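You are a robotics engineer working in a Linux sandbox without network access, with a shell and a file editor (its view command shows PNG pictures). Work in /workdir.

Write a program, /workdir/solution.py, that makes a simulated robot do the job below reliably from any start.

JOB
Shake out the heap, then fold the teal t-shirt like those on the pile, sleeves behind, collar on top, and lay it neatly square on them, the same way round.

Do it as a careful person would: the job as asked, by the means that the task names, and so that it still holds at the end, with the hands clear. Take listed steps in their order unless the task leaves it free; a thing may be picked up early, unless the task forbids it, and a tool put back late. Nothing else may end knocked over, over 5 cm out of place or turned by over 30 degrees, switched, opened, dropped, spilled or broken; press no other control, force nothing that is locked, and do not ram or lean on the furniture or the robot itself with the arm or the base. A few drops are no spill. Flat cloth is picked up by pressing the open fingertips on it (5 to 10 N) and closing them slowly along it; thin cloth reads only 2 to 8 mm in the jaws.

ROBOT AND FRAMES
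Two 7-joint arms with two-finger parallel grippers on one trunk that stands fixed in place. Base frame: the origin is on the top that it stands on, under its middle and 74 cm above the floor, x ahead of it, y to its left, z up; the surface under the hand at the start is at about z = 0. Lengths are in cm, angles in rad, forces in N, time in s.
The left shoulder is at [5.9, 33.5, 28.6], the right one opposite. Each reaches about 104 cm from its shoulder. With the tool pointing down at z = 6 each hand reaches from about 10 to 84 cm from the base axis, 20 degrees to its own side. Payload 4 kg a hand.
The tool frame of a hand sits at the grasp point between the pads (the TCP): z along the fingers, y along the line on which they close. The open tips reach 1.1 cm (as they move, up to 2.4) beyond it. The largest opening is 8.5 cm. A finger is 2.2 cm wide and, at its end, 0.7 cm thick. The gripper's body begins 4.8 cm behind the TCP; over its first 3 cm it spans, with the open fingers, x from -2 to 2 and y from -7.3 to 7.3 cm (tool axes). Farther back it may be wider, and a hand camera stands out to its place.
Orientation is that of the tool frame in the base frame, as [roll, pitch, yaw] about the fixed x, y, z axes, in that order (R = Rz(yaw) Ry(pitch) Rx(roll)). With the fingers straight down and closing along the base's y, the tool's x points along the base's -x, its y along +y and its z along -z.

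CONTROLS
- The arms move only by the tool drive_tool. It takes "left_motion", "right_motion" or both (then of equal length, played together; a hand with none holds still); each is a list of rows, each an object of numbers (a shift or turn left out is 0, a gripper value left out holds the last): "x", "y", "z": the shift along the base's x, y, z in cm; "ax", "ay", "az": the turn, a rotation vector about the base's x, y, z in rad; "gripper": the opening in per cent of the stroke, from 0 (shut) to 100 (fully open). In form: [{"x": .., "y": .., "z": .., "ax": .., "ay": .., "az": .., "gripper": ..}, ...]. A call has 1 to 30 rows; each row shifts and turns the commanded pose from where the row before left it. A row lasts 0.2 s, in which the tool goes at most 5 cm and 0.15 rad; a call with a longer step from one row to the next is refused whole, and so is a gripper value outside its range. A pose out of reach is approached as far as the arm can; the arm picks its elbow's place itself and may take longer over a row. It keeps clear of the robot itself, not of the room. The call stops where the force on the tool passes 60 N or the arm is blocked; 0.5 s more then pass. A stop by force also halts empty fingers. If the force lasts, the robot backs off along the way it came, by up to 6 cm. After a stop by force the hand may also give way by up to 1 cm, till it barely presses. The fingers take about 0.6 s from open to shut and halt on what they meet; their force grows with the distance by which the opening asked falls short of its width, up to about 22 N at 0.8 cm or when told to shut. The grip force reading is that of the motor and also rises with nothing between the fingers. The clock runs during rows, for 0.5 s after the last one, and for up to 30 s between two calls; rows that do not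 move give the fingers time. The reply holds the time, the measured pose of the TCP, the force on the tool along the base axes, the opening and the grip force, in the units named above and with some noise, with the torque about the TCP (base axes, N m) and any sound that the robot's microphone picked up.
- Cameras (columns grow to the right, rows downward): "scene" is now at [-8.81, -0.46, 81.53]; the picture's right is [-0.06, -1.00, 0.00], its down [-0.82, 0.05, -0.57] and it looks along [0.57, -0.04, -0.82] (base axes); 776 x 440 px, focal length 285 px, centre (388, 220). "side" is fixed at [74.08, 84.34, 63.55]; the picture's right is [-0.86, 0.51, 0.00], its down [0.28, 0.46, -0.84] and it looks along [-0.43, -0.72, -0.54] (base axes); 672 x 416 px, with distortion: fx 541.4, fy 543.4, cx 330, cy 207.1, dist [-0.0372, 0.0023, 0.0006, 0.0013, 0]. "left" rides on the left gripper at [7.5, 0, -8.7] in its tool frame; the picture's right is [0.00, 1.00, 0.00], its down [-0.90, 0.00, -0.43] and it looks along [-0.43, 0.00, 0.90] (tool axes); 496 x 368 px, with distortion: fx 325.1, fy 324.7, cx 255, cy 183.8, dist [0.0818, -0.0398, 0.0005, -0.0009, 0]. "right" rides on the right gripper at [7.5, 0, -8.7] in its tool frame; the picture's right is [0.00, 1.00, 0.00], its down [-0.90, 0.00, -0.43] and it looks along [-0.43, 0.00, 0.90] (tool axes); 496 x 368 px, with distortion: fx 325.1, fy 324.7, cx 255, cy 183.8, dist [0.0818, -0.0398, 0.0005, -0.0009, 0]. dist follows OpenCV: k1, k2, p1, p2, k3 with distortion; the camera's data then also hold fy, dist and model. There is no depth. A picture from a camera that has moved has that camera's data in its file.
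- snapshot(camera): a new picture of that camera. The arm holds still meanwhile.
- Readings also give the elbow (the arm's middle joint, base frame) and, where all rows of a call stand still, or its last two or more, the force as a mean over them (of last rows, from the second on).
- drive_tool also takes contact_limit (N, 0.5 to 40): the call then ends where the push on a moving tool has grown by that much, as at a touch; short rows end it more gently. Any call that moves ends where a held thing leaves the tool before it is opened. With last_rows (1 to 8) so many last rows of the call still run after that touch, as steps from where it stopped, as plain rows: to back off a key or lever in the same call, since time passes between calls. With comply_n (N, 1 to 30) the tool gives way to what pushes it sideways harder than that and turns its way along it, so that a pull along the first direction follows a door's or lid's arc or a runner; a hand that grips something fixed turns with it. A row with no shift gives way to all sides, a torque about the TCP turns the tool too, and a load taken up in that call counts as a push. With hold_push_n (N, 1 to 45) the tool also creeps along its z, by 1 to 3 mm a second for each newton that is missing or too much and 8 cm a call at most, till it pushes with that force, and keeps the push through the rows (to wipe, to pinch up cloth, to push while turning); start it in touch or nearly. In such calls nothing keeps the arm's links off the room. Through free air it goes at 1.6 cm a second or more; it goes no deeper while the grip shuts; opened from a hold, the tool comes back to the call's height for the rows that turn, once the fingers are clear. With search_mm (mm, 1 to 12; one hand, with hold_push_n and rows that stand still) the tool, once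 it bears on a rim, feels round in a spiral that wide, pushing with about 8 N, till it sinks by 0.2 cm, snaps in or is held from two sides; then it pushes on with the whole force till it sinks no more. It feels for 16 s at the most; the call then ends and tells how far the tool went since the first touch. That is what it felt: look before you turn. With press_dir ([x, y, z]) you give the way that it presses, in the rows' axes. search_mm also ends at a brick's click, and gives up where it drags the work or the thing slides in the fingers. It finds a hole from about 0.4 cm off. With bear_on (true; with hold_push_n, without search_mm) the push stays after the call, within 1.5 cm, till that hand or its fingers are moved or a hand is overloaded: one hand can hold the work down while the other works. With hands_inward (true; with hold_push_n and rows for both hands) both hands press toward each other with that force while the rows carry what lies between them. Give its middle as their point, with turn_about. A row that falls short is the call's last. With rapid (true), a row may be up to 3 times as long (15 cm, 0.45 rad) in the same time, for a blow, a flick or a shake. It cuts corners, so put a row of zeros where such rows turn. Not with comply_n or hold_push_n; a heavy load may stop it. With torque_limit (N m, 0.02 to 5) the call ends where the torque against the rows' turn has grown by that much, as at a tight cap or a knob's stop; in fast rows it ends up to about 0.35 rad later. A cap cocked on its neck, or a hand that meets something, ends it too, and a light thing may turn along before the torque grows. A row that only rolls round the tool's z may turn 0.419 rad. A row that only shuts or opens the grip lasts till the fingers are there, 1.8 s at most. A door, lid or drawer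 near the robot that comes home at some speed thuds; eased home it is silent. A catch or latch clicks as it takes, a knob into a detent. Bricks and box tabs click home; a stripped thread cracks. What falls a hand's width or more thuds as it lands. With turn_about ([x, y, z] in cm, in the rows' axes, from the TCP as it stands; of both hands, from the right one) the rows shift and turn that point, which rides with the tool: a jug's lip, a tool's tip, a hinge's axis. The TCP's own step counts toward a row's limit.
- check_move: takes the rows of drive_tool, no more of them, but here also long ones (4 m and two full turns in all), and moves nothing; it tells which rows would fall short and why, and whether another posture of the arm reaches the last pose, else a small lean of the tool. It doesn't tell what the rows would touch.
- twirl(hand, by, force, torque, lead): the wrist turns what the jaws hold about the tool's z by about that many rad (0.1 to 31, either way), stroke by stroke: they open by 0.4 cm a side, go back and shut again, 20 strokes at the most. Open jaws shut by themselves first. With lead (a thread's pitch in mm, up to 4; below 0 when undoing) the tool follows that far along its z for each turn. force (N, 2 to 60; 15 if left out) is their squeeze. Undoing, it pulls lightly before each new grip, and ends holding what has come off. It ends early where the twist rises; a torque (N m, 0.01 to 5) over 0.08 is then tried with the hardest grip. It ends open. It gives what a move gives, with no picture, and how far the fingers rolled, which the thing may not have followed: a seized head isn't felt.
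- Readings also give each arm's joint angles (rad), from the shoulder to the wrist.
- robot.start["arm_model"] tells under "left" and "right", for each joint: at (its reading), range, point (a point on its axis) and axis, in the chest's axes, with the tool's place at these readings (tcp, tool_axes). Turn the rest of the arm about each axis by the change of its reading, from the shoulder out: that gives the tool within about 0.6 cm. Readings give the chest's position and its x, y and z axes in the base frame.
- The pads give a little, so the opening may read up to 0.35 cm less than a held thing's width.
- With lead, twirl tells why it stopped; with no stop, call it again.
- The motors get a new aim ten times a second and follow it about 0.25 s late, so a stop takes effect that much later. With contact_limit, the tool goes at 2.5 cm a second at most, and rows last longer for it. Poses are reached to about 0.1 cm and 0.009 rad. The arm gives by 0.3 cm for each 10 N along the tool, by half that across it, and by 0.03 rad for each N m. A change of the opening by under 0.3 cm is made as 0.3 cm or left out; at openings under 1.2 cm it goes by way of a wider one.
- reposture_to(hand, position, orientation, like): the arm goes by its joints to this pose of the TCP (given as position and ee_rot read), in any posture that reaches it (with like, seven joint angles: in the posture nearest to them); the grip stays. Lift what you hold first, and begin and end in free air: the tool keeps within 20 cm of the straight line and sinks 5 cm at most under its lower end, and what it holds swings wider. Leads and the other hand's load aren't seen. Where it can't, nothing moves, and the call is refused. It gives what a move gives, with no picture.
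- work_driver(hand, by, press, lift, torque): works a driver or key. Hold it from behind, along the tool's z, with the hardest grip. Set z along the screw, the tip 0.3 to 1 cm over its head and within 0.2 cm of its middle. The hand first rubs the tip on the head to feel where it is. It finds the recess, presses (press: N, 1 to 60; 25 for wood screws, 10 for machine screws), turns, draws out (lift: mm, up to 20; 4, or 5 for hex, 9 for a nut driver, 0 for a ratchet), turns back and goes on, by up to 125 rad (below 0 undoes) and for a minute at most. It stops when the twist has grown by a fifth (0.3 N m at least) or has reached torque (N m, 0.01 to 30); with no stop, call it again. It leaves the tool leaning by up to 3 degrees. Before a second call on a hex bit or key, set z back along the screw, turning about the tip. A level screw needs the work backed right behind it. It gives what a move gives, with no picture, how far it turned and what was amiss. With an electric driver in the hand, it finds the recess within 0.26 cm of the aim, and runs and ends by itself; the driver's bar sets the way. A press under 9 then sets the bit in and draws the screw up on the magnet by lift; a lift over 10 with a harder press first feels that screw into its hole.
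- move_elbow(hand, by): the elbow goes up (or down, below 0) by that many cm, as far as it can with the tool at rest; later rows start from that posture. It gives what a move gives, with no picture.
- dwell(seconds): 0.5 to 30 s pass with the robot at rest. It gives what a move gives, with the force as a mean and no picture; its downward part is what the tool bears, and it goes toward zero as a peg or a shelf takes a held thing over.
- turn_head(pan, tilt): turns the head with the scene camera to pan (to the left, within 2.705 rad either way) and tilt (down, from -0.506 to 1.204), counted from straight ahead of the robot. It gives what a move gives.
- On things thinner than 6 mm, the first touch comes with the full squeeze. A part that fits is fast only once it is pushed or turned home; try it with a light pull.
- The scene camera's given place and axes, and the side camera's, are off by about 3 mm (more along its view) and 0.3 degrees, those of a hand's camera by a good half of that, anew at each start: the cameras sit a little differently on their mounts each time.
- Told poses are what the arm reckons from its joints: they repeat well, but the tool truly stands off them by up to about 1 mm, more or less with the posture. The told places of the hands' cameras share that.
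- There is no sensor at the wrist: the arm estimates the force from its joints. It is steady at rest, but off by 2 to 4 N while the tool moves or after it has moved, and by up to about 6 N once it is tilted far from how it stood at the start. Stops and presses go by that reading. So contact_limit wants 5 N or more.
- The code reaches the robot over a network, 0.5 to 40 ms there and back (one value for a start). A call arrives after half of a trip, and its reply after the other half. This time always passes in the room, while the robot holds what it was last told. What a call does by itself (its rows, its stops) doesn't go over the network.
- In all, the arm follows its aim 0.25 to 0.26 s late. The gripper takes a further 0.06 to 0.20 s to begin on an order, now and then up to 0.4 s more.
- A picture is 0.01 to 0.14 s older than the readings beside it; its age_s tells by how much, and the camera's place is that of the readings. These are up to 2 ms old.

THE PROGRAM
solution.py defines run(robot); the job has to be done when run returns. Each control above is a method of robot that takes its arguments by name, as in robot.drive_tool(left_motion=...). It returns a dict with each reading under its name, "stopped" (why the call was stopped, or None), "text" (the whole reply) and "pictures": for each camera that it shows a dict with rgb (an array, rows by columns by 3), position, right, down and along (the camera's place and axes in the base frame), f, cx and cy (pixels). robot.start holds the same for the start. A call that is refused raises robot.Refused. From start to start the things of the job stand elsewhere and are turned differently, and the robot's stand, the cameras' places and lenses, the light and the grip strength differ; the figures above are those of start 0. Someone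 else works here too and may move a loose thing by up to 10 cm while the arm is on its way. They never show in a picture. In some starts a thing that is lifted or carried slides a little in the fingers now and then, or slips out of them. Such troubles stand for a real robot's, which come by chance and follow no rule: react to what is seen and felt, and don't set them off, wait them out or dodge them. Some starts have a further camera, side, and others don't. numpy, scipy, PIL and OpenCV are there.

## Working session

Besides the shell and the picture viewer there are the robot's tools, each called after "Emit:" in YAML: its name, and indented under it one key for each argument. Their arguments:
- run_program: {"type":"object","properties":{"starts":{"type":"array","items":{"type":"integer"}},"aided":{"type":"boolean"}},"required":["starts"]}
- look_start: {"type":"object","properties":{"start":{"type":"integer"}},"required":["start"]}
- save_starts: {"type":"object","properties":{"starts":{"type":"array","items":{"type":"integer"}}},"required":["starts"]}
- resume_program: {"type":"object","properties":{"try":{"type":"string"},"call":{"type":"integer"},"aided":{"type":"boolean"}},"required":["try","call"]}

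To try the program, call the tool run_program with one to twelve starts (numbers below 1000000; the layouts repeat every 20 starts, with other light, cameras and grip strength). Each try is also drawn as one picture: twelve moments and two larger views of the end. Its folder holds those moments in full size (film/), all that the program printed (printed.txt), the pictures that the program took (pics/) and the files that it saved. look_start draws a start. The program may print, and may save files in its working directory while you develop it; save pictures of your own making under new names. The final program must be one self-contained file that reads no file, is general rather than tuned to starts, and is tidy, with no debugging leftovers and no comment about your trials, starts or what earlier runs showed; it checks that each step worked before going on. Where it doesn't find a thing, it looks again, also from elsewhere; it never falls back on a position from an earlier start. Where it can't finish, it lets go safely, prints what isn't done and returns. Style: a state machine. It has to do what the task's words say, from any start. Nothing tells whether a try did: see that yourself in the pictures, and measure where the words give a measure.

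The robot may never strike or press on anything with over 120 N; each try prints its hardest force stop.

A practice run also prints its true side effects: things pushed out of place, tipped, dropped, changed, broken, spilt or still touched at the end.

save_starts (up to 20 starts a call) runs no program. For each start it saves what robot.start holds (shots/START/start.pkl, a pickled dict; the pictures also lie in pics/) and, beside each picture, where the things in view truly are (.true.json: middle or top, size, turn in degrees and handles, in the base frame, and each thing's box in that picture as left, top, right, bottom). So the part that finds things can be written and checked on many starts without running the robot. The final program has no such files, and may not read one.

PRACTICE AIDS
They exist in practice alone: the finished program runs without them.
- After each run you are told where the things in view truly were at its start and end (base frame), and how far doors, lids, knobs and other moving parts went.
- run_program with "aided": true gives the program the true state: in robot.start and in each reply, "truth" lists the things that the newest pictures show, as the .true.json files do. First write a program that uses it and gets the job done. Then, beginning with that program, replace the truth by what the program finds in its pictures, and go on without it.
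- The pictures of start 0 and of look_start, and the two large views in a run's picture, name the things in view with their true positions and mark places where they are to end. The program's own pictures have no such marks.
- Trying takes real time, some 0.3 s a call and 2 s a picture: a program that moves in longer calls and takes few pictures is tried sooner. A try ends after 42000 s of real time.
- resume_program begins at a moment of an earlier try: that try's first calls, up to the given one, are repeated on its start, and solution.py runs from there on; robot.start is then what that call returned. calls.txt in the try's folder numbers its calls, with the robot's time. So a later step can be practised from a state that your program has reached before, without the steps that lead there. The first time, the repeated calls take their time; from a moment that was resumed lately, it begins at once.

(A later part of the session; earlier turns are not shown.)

```bash
cd /workdir && cat src/d_arms.py
```

```text
# ---------------------------------------------------------------- moving

STEADY, BRISK, FAST, JERK = 3.2, 4.8, 9.0, 14.5      # cm a row
TRAVEL_HEIGHT = 16.0
STROKE, PRESS, CLOSING_ROWS = 8.5, 7.0, 8
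LEAST_HOLD = 0.08                                    # the jaws' opening that tells of cloth in them
PARKED = {"left": poses((42, 44), 28, 0.0), "right": poses((42, -44), 28, 0.0)}
INLAND = np.array([28.0, 0.0])                       # a place far from the table's edges
PARKED_JOINTS = [-0.3, 0.35, 0.0, 1.7, 0.0, 1.1, 0.3]


class Setback(Exception):
    """A step has not worked; the job goes on from what is seen then."""


class Pinch:
    """A way to pinch cloth: the jaws' opening in per cent, their height before they press, and the inset from the edge."""

    def __init__(self, opening, hover, inset=0.0):
        self.opening, self.hover, self.inset = opening, hover, inset
        self.half_width = STROKE * opening / 200
        self.gathered = inset + self.half_width          # how much of the edge it takes between the jaws


def leg(goals=None, speed=BRISK, rows=1, grip=None):
    """A straight stretch to the poses {hand: pose}; grip is an opening for the hands of the move."""
    return goals or {}, speed, rows, grip


def at(paths, index):
    return {hand: path[index] for hand, path in paths.items()}


def moved(goals, xy=(0.0, 0.0), z=0.0):
    return {hand: shifted(pose, xy, z) for hand, pose in goals.items()}


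def inland(goals, rise):
    """The poses raised and drawn in from the table's edge, so that no cloth is dragged over it."""
    shift = 0.25 * (INLAND - np.mean(list(goals.values()), axis=0)[:2])
    return {hand: in_reach(hand, reaching(hand, pose)) for hand, pose in moved(goals, shift, rise).items()}


def shaking(goals, strokes, depth):
    return [leg(rows=1)] + [leg(moved(goals, z=-depth), JERK), leg(goals, JERK)] * strokes


class Arms:
    """Both arms, with the poses that they were last told."""

    def __init__(self, robot):
        self.robot, self.reading, self.pose = robot, robot.start, {}
        for hand in HANDS:
            roll = self.reading[hand + "_joint angles"][6] * (-1 if hand == "left" else 1)
            place = np.array(self.reading[hand + "_position"])
            self.pose[hand] = poses(place[:2], place[2], azimuth(hand, place) + roll)
            self.pose[hand] = self.measured(hand)

    def measured(self, hand):
        axes = Rotation.from_euler("xyz", self.reading[hand + "_ee_rot"]).as_matrix()
        tip = np.array(self.reading[hand + "_position"]) + TCP_TO_TIP * axes[:, 2]
        lean = lean_towards(axes[:2, 2], np.arctan2(length(axes[:2, 2]), -axes[2, 2]))
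        upright = Rotation.from_rotvec(at_height(-lean, 0.0)).apply(axes[:, 0])
        told = self.pose[hand][3]
        return poses(tip[:2], tip[2], told + wrap(heading_of(upright) - told), lean)

    def opening(self, hand):
        return self.reading[hand + "_grip_width"]

    def drive(self, rows, **options):
        self.reading = self.robot.drive_tool(**{h + "_motion": r for h, r in rows.items()}, **options)
        return self.reading["stopped"]

    def steps(self, start, goal, count):
        """The shifts and turns of count equal steps."""
        way = np.linspace(start, goal, count + 1)
        axes = tool_axes(way)
        turns = Rotation.from_matrix(axes[1:] @ np.swapaxes(axes[:-1], 1, 2)).as_rotvec()
        return np.diff(way[:, :3] - TCP_TO_TIP * axes[..., 2], axis=0), turns

    def rows_for(self, legs, hands):
        """The rows of each hand for legs, the leg that each row belongs to, and the poses at the end."""
        rows, owners, here = {hand: [] for hand in hands}, [], dict(self.pose)
        for number, (goals, speed, count, grip) in enumerate(legs):
            there = {hand: np.array(goals.get(hand, here[hand])) for hand in hands}
            for pose in there.values():
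                pose[2] = max(pose[2], 0.0)
            most_turn = 0.145 if speed <= BRISK else 0.3
            while True:
                steps = {hand: self.steps(here[hand], there[hand], count) for hand in hands}
                excess = max(max(length(shifts).max() / speed, length(turns).max() / most_turn)
                             for shifts, turns in steps.values())
                if excess <= 1:
                    break
                count = max(count + 1, int(count * excess))
            for hand, (shifts, turns) in steps.items():
                for step in np.round(np.c_[shifts, turns], 5):
                    row = dict(zip(("x", "y", "z", "ax", "ay", "az"), map(float, step)))
                    rows[hand].append(row if grip is None else dict(row, gripper=grip))
            owners += [number] * count
            here.update(there)
        return rows, owners, here

    def move(self, *legs, **options):
        """Runs legs, skipping a goal on the way that is out of reach.

        Raises Setback where the arms miss the last goal or are stopped, save by a contact limit."""
        hands = [hand for hand in HANDS if any(hand in goals for goals, *_ in legs)]
        rows, owners, end = self.rows_for(legs, hands)
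        rapid = {"rapid": True} if any(speed > BRISK for _, speed, *_ in legs) else {}
        for first in range(0, len(owners), 30):
            stopped = self.drive({hand: r[first:first + 30] for hand, r in rows.items()}, **options, **rapid)
            short = re.search(r"out of reach[^\n]*?row (\d+)", self.reading["text"])
            if stopped or short:
                break
        self.pose = end
        miss = max(length((self.measured(hand) - end[hand])[:3]) for hand in hands)
        if stopped or short or miss > 2.5:
            self.settle(hands)
        if stopped and "contact_limit" not in options:
            raise Setback(stopped)
        if not stopped and short:
            rest = legs[owners[first + int(short[1]) - 1] + 1:]
            if any(goals for goals, *_ in rest):
                return self.move(*rest, **options)
        if not stopped and miss > 2.5:
            raise Setback("an arm fell short of its goal")
        return stopped

    def settle(self, hands):
        """Takes the measured poses as the told ones."""
        for hand in hands:
            self.pose[hand] = self.measured(hand)

    def unwound(self, paths):
        """The paths with whole turns taken off their headings, so that the last joints can follow."""
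        result = {}
        for hand, path in paths.items():
            roll = np.unwrap(path[:, 3] - np.unwrap(azimuth(hand, path)))
            turns = np.round((roll.max() + roll.min()) / (4 * np.pi))
            result[hand] = path - poses((0, 0), 0, 2 * np.pi * turns)
        return result

    def route(self, goals, grip=None):
        """Legs that take empty hands over everything on the table to their goals."""
        start = dict(self.pose, **self.lifted({hand: self.pose[hand] for hand in goals}))
        end = dict(start, **self.lifted(goals))
        routes = [[start, end]]
        for hand, other in (HANDS, HANDS[::-1]):
            routes.append([start, {hand: end[hand], other: start[other]}, end])
            routes.append([start, {hand: end[hand], other: PARKED[other]}, end])
        routes.append([start, PARKED, end])

        def margin(route):
            return ease({hand: np.concatenate([np.linspace(a[hand], b[hand], 8)
                                               for a, b in zip(route, route[1:])]) for hand in HANDS})

        best = max(routes, key=lambda route: min(margin(route), 1.0) - 0.01 * len(route))
        return [leg(stop, FAST, grip=grip if i else None) for i, stop in enumerate(best)]

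    def travel(self, goals, grip=None):
        self.move(*self.route(goals, grip=grip))

    def twisted(self, hand):
        return abs(self.reading[hand + "_joint angles"][2]) > 0.9

    def park(self):
        """Takes both hands out of the head camera's view, and gives twisted arms their plain posture."""
        try:
            self.travel(PARKED, grip=100)
        except Setback as setback:
            print(f"On the way to the side: {setback}")
        for hand in HANDS:
            if self.twisted(hand) or length((self.measured(hand) - PARKED[hand])[:4]) > 2.5:
                self.reading = self.robot.reposture_to(
                    hand=hand, position=shifted(PARKED[hand], z=TCP_TO_TIP)[:3].tolist(), like=PARKED_JOINTS,
                    orientation=Rotation.from_matrix(tool_axes(PARKED[hand])).as_euler("xyz").tolist())
                self.pose[hand] = PARKED[hand]
                self.settle([hand])

    def approach(self, goals, pinch):
        """Brings the open fingertips to hover over the goals, with the elbows up."""
        above = moved(goals, z=pinch.hover)
        everyone = dict(PARKED, **{hand: in_reach(hand, pose) for hand, pose in moved(above, z=4.0).items()})
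        self.move(*self.route(everyone, grip=pinch.opening), leg(everyone, FAST), leg(above, 2.1))
        for hand in goals:
            wrist = above[hand][:3] - WRIST_TO_TIP * pointing(above[hand][4:])
            if self.twisted(hand) and elbow_for(hand, wrist)[2] > self.reading[hand + "_elbow"][2] + 3.0:
                self.reading = self.robot.move_elbow(hand=hand, by=30.0)

    def pinch(self, hands, pinch):
        """Presses the hovering fingertips on the cloth and closes them slowly.

        The closing rows sway by a trifle, as a row at rest would wait for the fingers."""
        rows = [{"z": 0.0}] * int(4 + 3.5 * pinch.hover)
        rows += [{"x": 0.08 * (-1) ** i, "gripper": max(pinch.opening * (1 - i / CLOSING_ROWS), 0.0)}
                 for i in range(1, CLOSING_ROWS + 3)]
        stopped = self.drive({hand: rows for hand in hands}, hold_push_n=PRESS, press_dir=[0, 0, -1])
        self.settle(hands)
        for hand in hands:
            self.pose[hand][2] -= 0.25
        if stopped:
            raise Setback(stopped)
        if not all(map(self.holds, hands)):
            self.drive({hand: [{"gripper": 0.0}] for hand in hands})

    def follow(self, paths, speeds, opening):
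        """Takes held cloth along the last stretches of paths, lets go of it and draws the fingers off."""
        self.move(*[leg(at(paths, i - len(speeds) - 2), speed) for i, speed in enumerate(speeds)])
        self.check_hold(paths)
        off, up = ({hand: in_reach(hand, path[i]) for hand, path in paths.items()} for i in (-2, -1))
        self.move(leg(at(paths, -3), grip=opening), leg(off, 1.5), leg(up), leg(inland(up, 8.0), grip=100))
        self.shed(paths)

    @staticmethod
    def lifted(goals, height=TRAVEL_HEIGHT):
        return {hand: in_reach(hand, shifted(pose, z=height - pose[2])) if pose[2] < height else pose
                for hand, pose in goals.items()}

    def shed(self, hands):
        """Lifts the open hands, and shakes them for as long as cloth is seen to follow."""
        for _ in range(3):
            before = [View([self.picture(hand)], 3.0) for hand in hands]
            high = inland({hand: self.pose[hand] for hand in hands}, 10.0)
            self.move(leg(high, FAST))
            if not any(View([self.picture(hand)], 3.0).differs(view) for hand, view in zip(hands, before)):
                return
            print("Cloth has caught on a finger.")
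            self.move(*shaking(high, 2, 10.0))

    def release(self, hands):
        """Opens the hands where they are and lifts them off the cloth."""
        shut = [hand for hand in hands if self.opening(hand) < 3.0]
        if shut:
            self.drive({hand: [{"gripper": 50}] for hand in shut})
            self.settle(shut)
            self.move(leg(self.lifted({hand: self.pose[hand] for hand in shut}, 8.0)),
                      leg(self.lifted({hand: self.pose[hand] for hand in shut}), rows=2, grip=100))
            self.shed(shut)

    def holds(self, hand):
        return LEAST_HOLD < self.opening(hand) < 2.5

    def check_hold(self, hands):
        for hand in hands:
            if not self.holds(hand):
                raise Setback(f"the {hand} hand holds no cloth")

    def picture(self, camera):
        picture = dict(self.robot.snapshot(camera=camera)["pictures"][camera])
        spheres = [MAST[:6]]
        for hand in HANDS:
            body = arm_spheres(hand, self.measured(hand), np.array(self.reading[hand + "_elbow"]))
            spheres.append(body[:10] if hand == camera else body)
        picture["free"] = unblocked(picture, np.concatenate(spheres), camera in HANDS)
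        return picture

    def overhead(self, points, heights=(40, 46, 52, 58, 64, 70)):
        """A picture straight down on the points, taken from a little behind them, with the hand that can best."""
        if any(map(self.twisted, HANDS)):
            self.park()
        middle, best = (points.min(0) + points.max(0)) / 2, None
        choices = np.meshgrid(np.linspace(-2.2, 2.2, 17), np.linspace(-0.05, 0.25, 4), heights)
        roll, back, height = (choice.ravel() for choice in choices)
        for hand in HANDS:
            other = HANDS[hand == "left"]
            heading = heading_of(middle - SHOULDER[hand][:2]) + roll
            ways = direction(heading)
            camera = middle - (back * height)[:, None] * ways
            options = poses(camera, height, heading, lean_towards(ways, CAMERA_TILT))
            options[:, :3] -= tool_axes(options) @ CAMERA_ON_HAND
            sights = (points - camera[:, None]) / height[:, None, None]
            up, aside = np.sum(sights * ways[:, None], -1), np.abs(np.sum(sights * left_of(ways)[:, None], -1))
            framed = np.min([0.68 - aside, 0.5 - np.abs(up), np.maximum(up + 0.1, 0.28 - aside)], axis=(0, 2))
            wrist = options[:, :2] - WRIST_TO_TIP * pointing(options[:, 4:])[:, :2]
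            margin = np.min([ease({hand: options[:, None], other: PARKED[other][None, None]}) - 1.0,
                             0.5 * (length(wrist - SHOULDER[hand][:2]) - 16), 0.5 * framed * height], axis=0)
            margin = np.minimum(margin, 1.5) - 0.2 * np.abs(roll) - 0.03 * height
            if best is None or margin.max() > best[0]:
                best = margin.max(), hand, options[margin.argmax()]
        self.travel(dict(PARKED, **{best[1]: best[2]}), grip=100)
        return best[1], self.picture(best[1])
```

```bash
cd /workdir && cat src/a_geo.py src/c_shirt.py
```

```text
"""Shake out a crumpled t-shirt, fold it like those on the pile and lay it on them."""
import itertools
import re

import cv2
import numpy as np
from scipy.optimize import minimize
from scipy.spatial.transform import Rotation

HANDS = ("left", "right")

# ---------------------------------------------------------------- geometry


def unit(v):
    v = np.asarray(v, float)
    return v / np.maximum(np.linalg.norm(v, axis=-1, keepdims=True), 1e-9)


def heading_of(v):
    v = np.asarray(v, float)
    return np.arctan2(v[..., 1], v[..., 0])


def direction(angle):
    return np.stack([np.cos(angle), np.sin(angle)], -1)


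def left_of(v):
    v = np.asarray(v, float)
    return np.stack([-v[..., 1], v[..., 0]], -1)


def wrap(angle):
    return (angle + np.pi) % (2 * np.pi) - np.pi


def turned(points, angle):
    points = np.asarray(points, float)
    return points * np.cos(angle) + left_of(points) * np.sin(angle)


def at_height(xy, z):
    xy = np.asarray(xy, float)
    return np.concatenate([xy, np.broadcast_to(z, xy.shape[:-1])[..., None]], -1)


def length(v):
    return np.linalg.norm(v, axis=-1)


# ---------------------------------------------------------------- arm model
# A hand's pose is [x, y, z, heading, lean_x, lean_y]: the place of the shut fingertips, with the
# tool pointing down and its camera towards the heading, then turned by the level rotation lean.

SHOULDER = {"left": np.array([6.0, 33.0, 28.6]), "right": np.array([6.0, -33.0, 28.6])}
UPPER_ARM, FOREARM, WRIST_TO_TIP, TCP_TO_TIP = 42.1, 31.4, 33.8, 2.4
CAMERA_ON_HAND, CAMERA_TILT = np.array([7.5, 0.0, -11.1]), 0.445
MAST = np.array([[0.0, 0, 3, 6.5], [2.0, 0, 9, 5.5]]
                + [[-3 - z / 12, 0, z, 4.5] for z in range(14, 71, 7)])


def poses(xy, z, heading=0.0, lean=(0.0, 0.0)):
    xy, lean = np.asarray(xy, float), np.asarray(lean, float)
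    columns = np.broadcast_arrays(xy[..., 0], xy[..., 1], z, heading, lean[..., 0], lean[..., 1])
    return np.stack(columns, -1).astype(float)


def shifted(pose, xy=(0.0, 0.0), z=0.0):
    return pose + poses(xy, z)


def lean_towards(xy, angle):
    """The lean that swings the fingers by angle towards the level direction xy."""
    return -left_of(unit(xy)) * np.asarray(angle)[..., None]


def pointing(lean):
    """Where the fingers point at a lean."""
    angle = length(lean)
    return at_height(left_of(unit(lean)) * np.sin(angle)[..., None], -np.cos(angle))


def tool_axes(pose):
    """Rotation matrices of the tool for poses (..., 6)."""
    flat = pose.reshape(-1, 6)
    c, s = np.cos(flat[:, 3]), np.sin(flat[:, 3])
    zero = np.zeros_like(c)
    down = np.stack([c, s, zero, s, -c, zero, zero, zero, zero - 1], -1).reshape(-1, 3, 3)
    lean = Rotation.from_rotvec(at_height(flat[:, 4:], 0.0)).as_matrix()
    return (lean @ down).reshape(pose.shape[:-1] + (3, 3))


def azimuth(hand, pose):
    return heading_of(pose[..., :2] - SHOULDER[hand][:2])


def elbow_for(hand, wrist):
    """The elbow's highest place for a place of the wrist."""
    shoulder = SHOULDER[hand]
    line = unit(wrist - shoulder)
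    span = np.clip(length(wrist - shoulder), 12, UPPER_ARM + FOREARM - 0.1)[..., None]
    along = (span ** 2 + UPPER_ARM ** 2 - FOREARM ** 2) / (2 * span)
    upward = unit(np.array([0, 0, 1.0]) - line * line[..., 2:])
    return shoulder + line * along + upward * np.sqrt(np.maximum(UPPER_ARM ** 2 - along ** 2, 0))


def reaching(hand, pose):
    """Poses in the air lean outward as far as their height and distance demand."""
    extra = np.linspace(0, 1.4, 21)
    leans = pose[..., None, 4:] + lean_towards(direction(azimuth(hand, pose))[..., None, :], extra)
    fingers = pointing(leans)
    wrist = pose[..., None, :3] - WRIST_TO_TIP * fingers
    straight = np.sum(unit(wrist - elbow_for(hand, wrist)) * fingers, -1)
    excess = np.maximum(length(wrist - SHOULDER[hand]) - 70.0, 30 * (np.cos(1.86) - straight))
    choice = np.minimum(np.maximum(excess, 0).argmin(-1), np.select([pose[..., 2] > 5, pose[..., 2] > 0.7], [20, 4], 0))
    lean = np.take_along_axis(leans, choice[..., None, None], -2)[..., 0, :]
    return np.concatenate([pose[..., :4], lean], -1)


def in_reach(hand, pose):
    """The pose, moved towards or from the shoulder where the arm would be stretched or folded up."""
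    wrist = pose[..., :3] - WRIST_TO_TIP * pointing(pose[..., 4:]) - SHOULDER[hand]
    near, far = (np.sqrt(np.maximum(span ** 2 - wrist[..., 2] ** 2, 0)) for span in (25.5, 72.0))
    out = length(wrist[..., :2])
    return pose + poses(unit(wrist[..., :2]) * (np.clip(out, near, far) - out)[..., None], 0.0)


def finer(path):
    """A path (..., n, 6) with the middles of its stretches added."""
    return np.concatenate([path[..., :1, :], np.stack([(path[..., :-1, :] + path[..., 1:, :]) / 2, path[..., 1:, :]],
                                                      -2).reshape(path.shape[:-2] + (-1, 6))], -2)


def arm_spheres(hand, pose, elbow=None):
    """Spheres (..., n, 4) that cover an arm."""
    shoulder, tip, axes = SHOULDER[hand], pose[..., :3], tool_axes(pose)
    wrist = tip - WRIST_TO_TIP * axes[..., 2]
    elbow = elbow_for(hand, wrist) if elbow is None else elbow
    parts = [(np.broadcast_to(shoulder * [1, 1, f], tip.shape), 5.2) for f in (0.1, 0.4, 0.7, 1.0)]
    parts += [(shoulder + (elbow - shoulder) * f, 5.2) for f in (0.17, 0.34, 0.5, 0.67, 0.84, 1.0)]
    parts += [(elbow + (wrist - elbow) * f, 4.8) for f in (0.2, 0.4, 0.6, 0.8, 1.0)]
    for x, z, radius in ((0, -27.5, 4.6), (0, -21.5, 4.4), (0, -15.5, 4.2), (0, -9.5, 4.0),
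                         (0, -3.5, 2.2), (7.5, -12, 2.8), (5.0, -18.5, 3.6)):
        parts.append((tip + axes[..., 0] * x + axes[..., 2] * z, radius))
    return np.stack([at_height(centre, radius) for centre, radius in parts], -2)


def gap_between(a, b):
    a3, b3 = a[..., :3], b[..., :3]
    square = (np.sum(a3 ** 2, -1)[..., :, None] + np.sum(b3 ** 2, -1)[..., None, :]
              - 2 * a3 @ np.swapaxes(b3, -1, -2))
    return (np.sqrt(np.maximum(square, 0)) - a[..., :, None, 3] - b[..., None, :, 3]).min((-1, -2))


def ease(paths):
    """Least margin, in cm, to the limits of reach, joints and robot along paths {hand: (..., n, 6)}."""
    margins, bodies = [], []
    for hand, path in paths.items():
        axes = tool_axes(path)
        wrist = path[..., :3] - WRIST_TO_TIP * axes[..., 2]
        elbow = elbow_for(hand, wrist)
        span = length(wrist - SHOULDER[hand])
        fore = np.einsum("...i,...ij->...j", unit(wrist - elbow), axes)
        bend, roll = np.arccos(np.clip(fore[..., 2], -1, 1)), heading_of(fore)
        body = arm_spheres(hand, path, elbow)
        bodies.append(body)
        out = np.minimum(length(wrist[..., :2] - SHOULDER[hand][:2]), length(path[..., :2] - SHOULDER[hand][:2]))
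        margins += [span - 24.6, 2 * (72.5 - span), 25 * (2.0 - bend), out - 17.0,
                    15 * (2.95 - np.abs(np.unwrap(roll, axis=-1))),
                    gap_between(body[..., 4:, :], MAST), gap_between(body[..., 15:, :], body[..., :4, :]) - 1]
    if len(bodies) == 2:
        margins.append(gap_between(*bodies) - 2)
    return np.min(np.broadcast_arrays(*margins), axis=(0, -1))


def each_way(tracks, first):
    """The margins and the paths by hand of the ways to run two tracks (..., 2, n, 6), the first with the hand first.

    A track's heading runs along the cloth, so each camera may face either way."""
    hands = (first, HANDS[first == "left"])
    base = [reaching(hand, tracks[..., i, :, :]) for i, hand in enumerate(hands)]
    for flips in itertools.product((0.0, np.pi), repeat=2):
        paths = {hand: path + poses((0, 0), 0, flip) for hand, path, flip in zip(hands, base, flips)}
        margin = ease(paths)
        for hand, path in paths.items():
            margin = margin - 0.1 * np.abs(wrap(path[..., 3] - azimuth(hand, path))).max(-1)
        yield margin, paths


def best_margin(tracks, firsts=HANDS):
    return np.max([margin for first in firsts for margin, _ in each_way(tracks, first)], axis=0)


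def both_hands(tracks, first):
    return max(each_way(tracks, first), key=lambda way: way[0])


# ---------------------------------------------------------------- the shirt's pattern
# Pattern axes: u across the shirt, v from the hem to the neck. Face down, +u is the wearer's right.

HEM, CUFF, SEAM = np.array([17.0, 0.0]), np.array([27.5, 33.0]), np.array([16.3, 41.8])
HALF_PATTERN = np.array([HEM, [17.0, 26.5], [20.6, 25.2], CUFF, SEAM, [6.5, 45.5], [2.5, 44.0]])
PATTERN = np.r_[HALF_PATTERN, HALF_PATTERN[::-1] * [-1, 1]]
MIDDLE = np.array([0.0, 23.0])
PANEL = np.array([[-12.0, 4.0], [12.0, 4.0], [12.0, 38.0], [-12.0, 38.0]])      # what shows of the folded shirt
TORSO = np.arange(4.0, 21.0, 2.0)                                                # heights below the sleeves
BODY = np.arange(4.0, 40.0, 2.0)                                                 # heights below the shoulders


def on_side(point, side):
    return np.asarray(point, float) * [side, 1]


class Frame:
    """Places of the pattern on the table; many at once where middle and neck have leading axes."""

    def __init__(self, middle, neck):
        self.middle, self.neck = np.asarray(middle, float), np.asarray(neck, float)

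    def along(self, vectors):
        vectors = np.asarray(vectors, float)
        shape = self.neck.shape + (1,) * vectors.ndim
        return turned(vectors, self.neck.reshape(shape) - np.pi / 2)

    def to_table(self, points):
        points = np.asarray(points, float)
        shape = self.neck.shape + (1,) * (points.ndim - 1) + (2,)
        return self.middle.reshape(shape) + self.along(points - MIDDLE)

    def to_pattern(self, points):
        return turned(points - self.middle, np.pi / 2 - self.neck) + MIDDLE

    def tracks(self, local):
        """Poses given in pattern axes, on the table."""
        turn = self.neck.reshape(self.neck.shape + (1,) * (local.ndim - 1)) - np.pi / 2
        return poses(self.to_table(local[..., :2]), local[..., 2], local[..., 3] + turn,
                     self.along(local[..., 4:]))


def mirrored(points, normal, offset):
    return points - 2 * (points @ normal - offset)[..., None] * normal


def folded_pattern(angle, offset):
    """The pattern about its middle, folded once: the part that stays and the flap."""
    normal, points = direction(angle), PATTERN - MIDDLE
    beyond = points @ normal - offset
    parts = ([], [])
    for i, j in zip(range(-1, len(points) - 1), range(len(points))):
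        if (beyond[i] > 0) != (beyond[j] > 0):
            cut = points[i] + (points[j] - points[i]) * beyond[i] / (beyond[i] - beyond[j])
            parts[0].append(cut)
            parts[1].append(cut)
        parts[int(beyond[j] > 0)].append(points[j])
    return np.reshape(parts[0], (-1, 2)), mirrored(np.reshape(parts[1], (-1, 2)), normal, offset)


WINDOW, WINDOW_CELL, RAYS = 160, 0.5, 72


def drawn(polygons):
    """Polygons about the origin, drawn into a square window."""
    window = np.zeros((WINDOW, WINDOW), np.uint8)
    for polygon in polygons:
        if len(polygon) > 2:
            corners = (polygon[:, ::-1] / WINDOW_CELL + WINDOW // 2) * 64
            cv2.fillPoly(window, [corners.astype(np.int32)], 1, shift=6)
    return window


def star(window):
    """A window's centroid, and how far the shape reaches from it along each ray."""
    moments = cv2.moments(window, True)
    centre = np.array([moments["m01"], moments["m10"]]) / moments["m00"]
    steps = np.arange(0, 80.0)
    rays = (centre + direction(np.arange(RAYS) * 2 * np.pi / RAYS)[:, None] * steps[:, None]).astype(np.float32)
    inside = cv2.remap(window, rays[..., 1], rays[..., 0], cv2.INTER_NEAREST)
    return (centre - WINDOW // 2) * WINDOW_CELL, (inside * steps).max(1) * WINDOW_CELL


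class Fit:
    """The pattern, flat or folded once, as it fits an outline."""

    def __init__(self, values, cost, overlap):
        self.frame = Frame(values[:2], values[2] + np.pi / 2)
        self.fold = values[3:]
        self.cost, self.overlap = cost, overlap

    def beyond_fold(self, point):
        return (point - MIDDLE) @ direction(self.fold[0]) - self.fold[1]

    def layers(self):
        return [self.frame.to_table(part + MIDDLE) for part in folded_pattern(*self.fold)]

    def locate(self, point, vectors):
        """Where a point of the pattern lies, and how directions at it run."""
        vectors = np.asarray(vectors, float)
        if self.beyond_fold(point) > 0:
            normal = direction(self.fold[0])
            point = mirrored(point - MIDDLE, normal, self.fold[1]) + MIDDLE
            vectors = mirrored(vectors, normal, 0.0)
        return self.frame.to_table(point), self.frame.along(vectors)

    def cover(self, point):
        """How deep a point of the pattern lies within the other layer."""
        other = self.layers()[int(self.beyond_fold(point) <= 0)]
        if len(other) < 3:
            return -np.inf
        place = self.locate(point, [0, 1])[0]
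        return cv2.pointPolygonTest(other.astype(np.float32), tuple(map(float, place)), True)


class Matcher:
    """Fits the pattern to the shirt's outline."""

    NO_FOLD = (0.0, 99.0)

    def __init__(self):
        self.folds = [self.NO_FOLD]
        for angle in np.radians(np.arange(0, 360, 7.5)):
            reach = ((PATTERN - MIDDLE) @ direction(angle)).max()
            self.folds += [(angle, offset) for offset in np.arange(0, reach - 3, 2.0)]
        centres, stars = zip(*(star(drawn(folded_pattern(*fold))) for fold in self.folds))
        self.centres, self.stars = np.array(centres), np.array(stars)

    def fit(self, mask, seen, flat):
        """Fits to a mask, the best first."""
        origin = PLACES[mask].mean(0)
        places = origin + WINDOW_CELL * (np.moveaxis(np.indices((WINDOW, WINDOW)), 0, -1) - WINDOW // 2)
        depth, known = sample(signed_distance(mask), places), sample(seen | mask, places)
        shape = (depth > -0.2).astype(np.uint8)
        weight = (known * np.minimum(0.5 + np.abs(depth), 3.0)).astype(np.float32)
        centre, reach = star(shape)
        count = 1 if flat else len(self.folds)
        misses = np.stack([np.abs(self.stars[:count] - np.roll(reach, -k)).mean(1) for k in range(RAYS)], 1)

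        def model(values):
            fold = values[3:] if len(values) > 3 else self.NO_FOLD
            return drawn([turned(part, values[2]) + values[:2] for part in folded_pattern(*fold)])

        def cost(values):
            return float(np.vdot(weight, model(values) ^ shape)) * WINDOW_CELL ** 2 / 170

        seeds = []
        for index in np.argsort(misses, axis=None)[:400]:
            which, turn = divmod(index, RAYS)
            turn *= 2 * np.pi / RAYS
            seed = np.r_[centre - turned(self.centres[which], turn), turn, self.folds[which]]
            if len(seeds) < (2 if flat else 10) and all(
                    max(abs(wrap(seed[2] - s[2])), abs(wrap(seed[3] - s[3]))) > 0.4 for s in seeds):
                seeds.append(seed)
        fits = []
        for seed in seeds:
            seed = seed[:3] if flat else seed
            simplex = np.r_[[seed], seed + np.diag([1.5, 1.5, 0.08, 0.1, 1.5][:len(seed)])]
            best = minimize(cost, seed, method="Nelder-Mead",
                            options=dict(initial_simplex=simplex, maxfev=220, xatol=0.01, fatol=0.002))
            ours, theirs = (model(best.x) > 0) & known, shape > 0
            values = np.r_[best.x[:2] + origin, best.x[2:], self.NO_FOLD if flat else ()]
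            fits.append(Fit(values, best.fun, np.sum(ours & theirs) / np.sum(ours | theirs)))
        return sorted(fits, key=lambda fit: fit.cost)


class Shape:
    """The shirt as it lies, in the axes of a frame.

    The frame is first squared up to both sides at the heights, or so that the side +u comes to lie at edge."""

    def __init__(self, mask, frame, heights, edge=None):
        self.mask, self.frame, self.heights = mask, frame, heights
        self.points = frame.to_pattern(PLACES[mask])
        for _ in range(2):
            line = self.sides().mean(0) if edge is None else self.sides()[0] - edge
            slope, offset = np.polyfit(heights - MIDDLE[1], line, 1)
            self.frame = Frame(self.frame.to_table(MIDDLE + [offset, 0]), self.frame.neck - np.clip(slope, -0.2, 0.2))
            self.points = self.frame.to_pattern(PLACES[mask])

    def reach(self, axis, sign, stations):
        """The shirt's last coordinate along an axis, at stations on the other axis."""
        lines = [self.points[np.abs(self.points[:, 1 - axis] - station) < 0.4, axis] for station in stations]
        return np.array([sign * np.max(sign * line) if len(line) else MIDDLE[axis] for line in lines])

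    def sides(self):
        return np.array([self.reach(0, side, self.heights) for side in (1, -1)])

    def widths(self):
        return -np.diff(self.sides(), axis=0)[0]

    def ends(self, across):
        return np.array([self.reach(1, sign, across) for sign in (-1, 1)])

    def sleeve(self, side):
        """The outermost place at which a sleeve can be pinched."""
        inner = on_side(self.frame.to_pattern(PLACES[morph(self.mask, cv2.MORPH_ERODE, 1.0)]), side)
        out = inner[:, 0] - 0.25 * np.abs(inner[:, 1] - 36.0) - 50.0 * (np.abs(inner[:, 1] - 35.0) > 6.0)
        return on_side(inner[out > out.max() - 0.2].mean(0), side)


def creased(view, region):
    """The share of a region that lies in the shade of a crease."""
    light = np.log(view.colour[..., 1:].sum(-1))
    weight = region.astype(np.float32)
    around = cv2.GaussianBlur(light * weight, (0, 0), 2.0 / CELL) / (cv2.GaussianBlur(weight, (0, 0), 2.0 / CELL) + 1e-6)
    return np.mean((cv2.GaussianBlur(light, (0, 0), 0.3 / CELL) - around)[region] < -0.07)


def corner_near(rim, place, outward, radius):
    """The outline's outermost point in a direction near a place, or None where it has no corner."""
    near = rim[length(rim - place) < radius]
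    if not len(near):
        return None
    out = near @ outward
    corner = near[out > out.max() - 0.25].mean(0)
    return corner if length(corner - place) < radius - 0.6 else None


def tip_of(mask, towards):
    """The mask's outermost point in a direction, and the way that it points."""
    rim, points = outline(mask), PLACES[mask]
    out = rim @ towards
    near = rim[(out > out.max() - 0.4) & (length(rim - rim[out.argmax()]) < 3)]
    tip = near.mean(0)
    return tip, unit(tip - points[length(points - tip) < 5].mean(0))


def longest_way(mask):
    """The direction and length of a mask's longest chord."""
    corners = hull(outline(mask))
    chords = (corners[:, None] - corners).reshape(-1, 2)
    chord = chords[length(chords).argmax()]
    return unit(chord), length(chord)
```

```bash
cd /workdir && cat dev.py && echo ------- && cat t43.py && echo ------ && cat t41.py && echo ----- && cat t3.py && echo ---- && cat t6.py
```

```text
# ================= DEV =================
import time as _t, pickle as _pk, traceback as _tb
_LOG=open('log.txt','w'); _T0=_t.time(); _TRUTH={}
def L(*a): print(*a,file=_LOG,flush=True)
def R1(x): return np.round(np.asarray(x,float),1).tolist()
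class Proxy:
    def __init__(s,r): s.r=r; s.start=r.start; s.Refused=r.Refused; s.n=0
    def __getattr__(s,name):
        def call(**k):
            a=getattr(s.r,name)(**k); s.n+=1
            for t in a.get('truth',[]) or []:
                if t.get('name')=='teal t-shirt': _TRUTH.update(t)
            if name=='snapshot':
                p=a['pictures'][k['camera']]; _pk.dump(dict(a,pictures={k['camera']:p},T=dict(_TRUTH)),open(f"snap_{s.n:03d}_{k['camera']}.pkl",'wb'))
                L(f"  {s.n} snap {k['camera']}", *( [_TRUTH['own_corners'],'neck',_TRUTH['neck'],'open',_TRUTH['lies_open'],'top',_TRUTH['top_z']] if _TRUTH else []))
            elif 'clock' in a:
                rows=len(k.get('left_motion') or k.get('right_motion') or [])
                L(f"  {s.n} {_t.time()-_T0:.0f}s clk {a['clock']:.1f} {name[:5]} {rows} {[x[:6] for x in k if 'motion' not in x]}",*[f"{h[0]}{R1(a[h+'_position'])} w{a[h+'_grip_width']} F{R1(a[h+'_force'])} q3={a[h+'_joint angles'][2]:.1f} q7={a[h+'_joint angles'][6]:.1f}" for h in HANDS],a['stopped'] or '')
                extra=[l for l in a.get('text','').split('\n') if l and not l.startswith(('clock','left_','right_','chest','head','left joints','right joints'))]
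                if extra and not a['stopped']: L('      TEXT',extra)
            return a
        return call
def _wrap(cls,name,before=None,after=None):
    f=getattr(cls,name)
    def g(s,*a,**k):
        if before: before(s,*a)
        r=f(s,*a,**k)
        if after: after(s,r,*a)
        return r
    g.__name__=name; setattr(cls,name,g)
_N=[0]
def _save(job,tag):
    _N[0]+=1
    _pk.dump(dict(colour=(job.view.colour-1).astype(np.uint8),seen=job.view.seen,shirt=job.shirt,T=dict(_TRUTH),hist=list(job.history),call=job.robot.n),open(f'view_{_N[0]:02d}_{tag}.pkl','wb'))
for _n in ('survey','inspect','shake','stretch','spread','smooth','loosen','fold_first_side','fold_second_side','fold_half','stack','check_stack','take_back','let_go'):
    _wrap(Job,_n,before=lambda s,n=_n:L('STATE',n))
_wrap(Job,'see_shirt',after=lambda s,r,*a:(_save(s,s.history[-1]),L('  shirt area',round(area(s.shirt)),'long',R1(longest_way(s.shirt)[1])) if r else None))
_wrap(Job,'measure_pile',after=lambda s,p,*a:L('  pile',R1(p.middle),'collar',R1(np.degrees(wrap(p.collar))),R1(p.size),'top',R1(p.top),'emblem',R1(turned(p.emblem-p.middle,-p.collar))))
def _kp(f): return np.array([f.locate(on_side(p,s),[0,1])[0] for p in (HEM,CUFF) for s in (1,-1)])
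def _err(f):
    if not _TRUTH: return 0
    T=np.array(_TRUTH['own_corners'])[:,:2]; K=_kp(f)
    return min(length(K-T).max(),length(K[[1,0,3,2]]-T).max(),length(K[[1,0,2,3]]-T).max(),length(K[[0,1,3,2]]-T).max())
_wrap(Matcher,'fit',after=lambda s,r,*a:L('  fits',[f'c{f.cost:.2f} o{f.overlap:.2f} e{_err(f):.0f}' for f in r[:4]],R1(r[0].frame.middle),R1(np.degrees(wrap(r[0].frame.neck)))))
_LAY={}
_wrap(Planner,'two_hand_lay',after=lambda s,r,*a:_LAY.update({id(r[1]):(r[1],R1(r[0]),R1(a[0][0].middle[r[2]]),R1(np.degrees(a[0][0].neck[r[2]])))}))
_wrap(Job,'lay',before=lambda s,p,*a:L('  lay',*_LAY[id(p)][1:]))
_wrap(Job,'hang',before=lambda s,p,*a:L('  hang ease',R1(ease(p))))
_wrap(Planner,'flat_lay',after=lambda s,r,hold,now,h,side:L('  first',h[0],'side',side,R1(r[0])) if now is _JOB[0].arms.pose else None)
def _shape(s,r,*a):
    hs=np.arange(2.,44,6); L('  sides',R1(r.reach(0,1,hs)),R1(r.reach(0,-1,hs)),'ends',R1(r.ends([-9,-6,0,6,9])),'frame',R1(r.frame.middle),R1(np.degrees(r.frame.neck)))
_wrap(Job,'look_down',after=_shape)
def _flat(s,r,S):
    hem,sh=S.ends([-13,-7,0,7,13])[0],S.ends([-9,-7,7,9])[1]
    L('  flat?',bool(r),'w',R1(S.widths().min()),'hem',R1(np.ptp(hem)),R1(sh-np.median(hem)),'cr',R1(100*creased(s.view,filled(S.frame.to_table(PANEL))&s.shirt)),'m',R1(list(s.planner.folding_margins(S.frame))))
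_wrap(Job,'lies_flat',after=_flat)
_JOB=[]
_en=emblem_near
def emblem_near(view,place,radius):
    r=_en(view,place,radius)
    if radius==12.0 and (r is None or length(r-place)>0.6): L('  emblem off',None if r is None else R1(r-place))
    return r
_unw=Arms.unwound
def _unwound(s,paths):
    if _JOB[0].history[-1] not in ('inspect','stretch'): L('  ease',R1(ease(paths)))
    return _unw(s,paths)
Arms.unwound=_unwound
_pic=Arms.picture
_move=Arms.move
def _mv(s,*legs,**k):
    r=_move(s,*legs,**k)
    if FILM and any(LEAST_HOLD<s.opening(h)<2 for h in HANDS) and 'contact_limit' not in k:
        for c in ('side','scene'):
            if c in s.robot.start['pictures']: s.robot.r.snapshot(camera=c); s.robot.n+=1
    return r
Arms.move=_mv
FILM=True
VARIANTS={}
REAL=12500
_ins=Job.inspect
def inspect(s):
    r=_ins(s)
    if _t.time()-_T0>REAL and r.__name__!='fold_first_side': raise GiveUp('real time')
    return r
Job.inspect=inspect
_chk=Job.check_stack
def check_stack(s):
    r=_chk(s)
    if r is None: s.arms.picture('scene')
    return r
Job.check_stack=check_stack
def _mis(s,r,o): L('  matches',bool(r),'edges',R1(np.abs(turned(o.footprint(0.0)-s.middle,-s.collar))-s.size/2),'emblem',R1(turned(o.emblem-s.emblem,-s.collar)),'T',{k:_TRUTH.get(k) for k in('centre','corners','top_z')})
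_wrap(Pile,'matches',after=_mis)
_wrap(Planner,'stacking',after=lambda s,r,f,fold,end:L('  stacking',R1(r[0]),'fold',R1(fold),'end',R1(end),'fill',R1(100*area(_JOB[0].shirt)/np.diff(np.percentile(f.to_pattern(PLACES[_JOB[0].shirt]),[.5,99.5],axis=0),axis=0).prod()),'size',R1(np.diff(np.percentile(f.to_pattern(PLACES[_JOB[0].shirt]),[.5,99.5],axis=0),axis=0)[0])))
def print(*a,**k):
    import builtins
    builtins.print(*a,**dict(k,file=_LOG,flush=True))
def run(robot):
    v=VARIANTS.get(tuple(round(x) for x in robot.start['left_position']+robot.start['right_position']),{}); globals().update(v); L('VARIANT',v)
    job=Job(Proxy(robot)); _JOB.append(job); job.grips=globals().get('PRE',[]); job.face=int(__import__('os').environ.get('FACE',0));
    try: job.run()
    except GiveUp as e: L('GIVEUP',e)
    except Exception: L(_tb.format_exc())
    job.arms.settle(HANDS); L('END',' '.join(job.history))
-------
import runpy,sys,os,json,numpy as np,time,pickle
np.set_printoptions(precision=1,suppress=True,linewidth=170)
os.system('./mk.sh; cat src_023/*.py > /tmp/old.py')
import t3
def run(G,i,new):
    g=lambda k:G[k]
    T=json.load(open(f'shots/{i}/pics/000_scene.true.json'))['things']
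    pile=G['Pile'](np.array(T[1]['centre'][:2]),np.radians(T[1]['yaw']+90),np.array([22.9,20.4]),4.3,None)
    table=np.array([[81,-7],[23,-63],[-65,26],[-7,82.]]) if i==6 else np.array([[83,10],[-5,-78],[-65,-18],[23,70.]])
    t=time.time(); P=G['Planner'](TAB6 if i==6 else G['filled'](table),pile); out=[f'{time.time()-t:.0f}s flat {P.best_flat.middle} {np.degrees(P.best_flat.neck):.0f}']
    def now(span,z,hl,hr): return {'left':G['reaching']('left',G['poses']((44,span/2),z,hl)),'right':G['reaching']('right',G['poses']((44,-span/2),z,hr))}
    H=np.pi/2; best=lambda f:max((f(a,b) for a in(H,-H) for b in(H,-H)),key=lambda r:r[0])
    def fmt(r,places): return f'{r[0]:4.1f} {places[0].middle[r[2]]}{np.degrees(places[0].neck[r[2]]):3.0f}'
    out.append('sheet '+fmt(best(lambda a,b:P.sheet_lay(now(52,44,a,b))),P.sheets))
    for name,span,z in(('BY_SIDE',39.8,54),('BY_HEM',32.8,50)):
        hold=G[name]
        for first in('left','right'):
            for side in(1,-1):
                def f(a,b):
                    n=now(span,z,a,b)
                    if new:
                        r,face=P.flat_lay(hold,n,first,side); return (*r,face)
                    d,u=(P.flat_lay(hold,n,first,s) for s in(side,-side))
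                    return (*d,1) if d[0]>min(u[0]-2,-3.5) else (u[0]-4,*u[1:],-1)
                r=best(f); pl=P.flats if name=='BY_HEM' else P.spreads[side*r[3]] if new else P.spreads
                if name=='BY_SIDE' or r[3]==1 and first=='left': out.append(f'{name[3]}{first[0]}{side:+d} '+fmt(r,pl)+'DU'[r[3]<0])
    print(i,'new' if new else 'old',' | '.join(out).replace('. ',' ').replace('.]',']'))
import t36; TAB6=t36.job6()[0].table
O,N=runpy.run_path('/tmp/old.py'),runpy.run_path('solution.py')
for i in map(int,sys.argv[1:]): run(O,i,False); run(N,i,True)
------
from t36 import *
J,d=job6(); P=J.planner
def dense(polygon,least,step=10):
    mids=PLACES[::8,::8].reshape(-1,2); mids=mids[(mids[:,0]>8)&(mids[:,0]<55)&(np.abs(mids[:,1])<35)]; pts=dotted(polygon)-MIDDLE; out=[]
    for neck in np.radians(np.arange(0,360,step)):
        r=sample(P.room,mids[:,None]+turned(pts,neck-np.pi/2)); c=r.min(1); k=c>least; out.append(np.c_[mids[k],np.full(k.sum(),neck),c[k],(r[k]<0).mean(1)])
    o=np.concatenate(out); return Frame(o[:,:2],o[:,2]),o[:,3],o[:,4]
def show(F,score,cols,n=6):
    seen=[]
    for i in np.argsort(-score):
        a=round(np.degrees(F.neck[i]))
        if any(abs((a-b+180)%360-180)<25 for b in seen): continue
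        seen.append(a); print('  ',F.middle[i],a,'score',score[i].round(1),{k:float(v[i].round(2)) for k,v in cols.items()})
        if len(seen)>=n: break
def both(F,tracks):
    T=F.tracks(tracks); return P.margin(T)
if __name__=='__main__':
    F,c,sh=dense(SHEET,-12); print('sheets',len(c))
    tr=np.array([lay_track(MIDDLE+[s*26,0],np.array([0,1.]),33.,0.,5.,[-s,0]) for s in(-1,1)])[:,[0,2,3,4]]
    lay=both(F,tr); show(F,np.minimum(lay*10,0)+c,dict(lay=lay,room=c,out=sh))
    F,c,sh=dense(np.clip(PATTERN,[-23,0],[23,42]),-14); print('spreads',len(c))
    lift=both(F,poses(BY_HEM.points[:,None],[0.,12.]))
    for side in(1,-1):
        lay=both(F,BY_SIDE.tracks(side,39.8)[:,[0,2,3,4]]); print(' side',side); show(F,np.minimum(lay*10,0)+np.minimum(lift*10,0)+c,dict(lay=lay,lift=lift,room=c,out=sh),4)
    F,c,sh=dense(np.clip(PATTERN,[-22,0],[22,99])*[1,1.03]-[0,.5],-12,5); print('flats',len(c))
    lay=both(F,BY_HEM.tracks(1,32.8)[:,[0,2,3,4]]); fm=list(P.folding_margins(F)); cols=dict(lay=lay,room=c,out=sh,f1=fm[0],f2=fm[1],f3=fm[2],f4=fm[3],t=fm[4])
    show(F,sum(np.minimum(10*m,0) for m in [lay]+fm)+c,cols,5)
    print(); show(F,sum(np.minimum(3*m,0) for m in [lay]+fm)+c,cols,3)
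-----
import runpy,json,sys,numpy as np,os,time
os.system('./mk.sh'); globals().update({k:v for k,v in runpy.run_path('solution.py').items() if not k.startswith('__')})
def planner(i):
    T=json.load(open(f'shots/{i}/pics/000_scene.true.json'))['things']
    pile=Pile(np.array(T[1]['centre'][:2]),np.radians(T[1]['yaw']+90),np.array([22.9,20.4]),4.3,None)
    table=np.array([[81,-7],[23,-63],[-65,26],[-7,82.]]) if i==6 else np.array([[83,10],[-5,-78],[-65,-18],[23,70.]])
    return Planner(filled(table),pile),pile
if __name__=='__main__':
  for i in (3,0):
    t=time.time(); P,pile=planner(i); print('start',i,round(time.time()-t,1),'s',len(P.flat_merit),'best flat',P.flat_merit.max().round(1))
    for first in HANDS:
        for side in (1,-1):
            out=[]
            for hl in (90,-90):
                for hr in (90,-90):
                    now={'left':reaching('left',poses((44,16),56,np.radians(hl))),'right':reaching('right',poses((44,-16),56,np.radians(hr)))}
                    m,paths,b=P.two_hand_lay(P.flats,spreading_tracks(side),P.flat_merit,first,now)
                    out.append(f'{m:5.1f} {np.degrees(P.flats.neck[b]):3.0f} {P.flats.middle[b]}')
            print(first,side,' | '.join(out))
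----
from t3 import *
def parts(paths):
    bodies=[];out={}
    for hand, path in paths.items():
        axes = tool_axes(path); wrist = path[..., :3] - WRIST_TO_TIP * axes[..., 2]; elbow = elbow_for(hand, wrist)
        span = length(wrist - SHOULDER[hand]); fore = np.einsum("...i,...ij->...j", unit(wrist - elbow), axes)
        bend, roll = np.arccos(np.clip(fore[..., 2], -1, 1)), heading_of(fore); body = arm_spheres(hand, path, elbow); bodies.append(body)
        o = np.minimum(length(wrist[..., :2] - SHOULDER[hand][:2]), length(path[..., :2] - SHOULDER[hand][:2]))
        for k,v in dict(near=span-24.6,far=2*(72.5-span),bend=25*(2-bend),out=o-17,roll=15*(2.95-np.abs(np.unwrap(roll))),mast=gap_between(body[..., 4:, :], MAST),own=gap_between(body[..., 15:, :], body[..., :4, :])-1).items(): out[hand[0]+k]=v
    if len(bodies)==2: out['arms']=gap_between(*bodies)-2
    return {k:np.round(v,1).tolist() for k,v in out.items() if v.min()<1}
if __name__=='__main__':
  for i in (3,0,2,13,5):
    P,pile=planner(i); print(i,pile.middle,round(np.degrees(pile.collar)))
    for l in (0.6,0.8,1.0):
        m,paths=both_hands(stacking_tracks(pile,l),P.first); print('  ',l,round(m,1),parts(paths))
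  print({h:p.round(1).tolist() for h,p in paths.items()})
```

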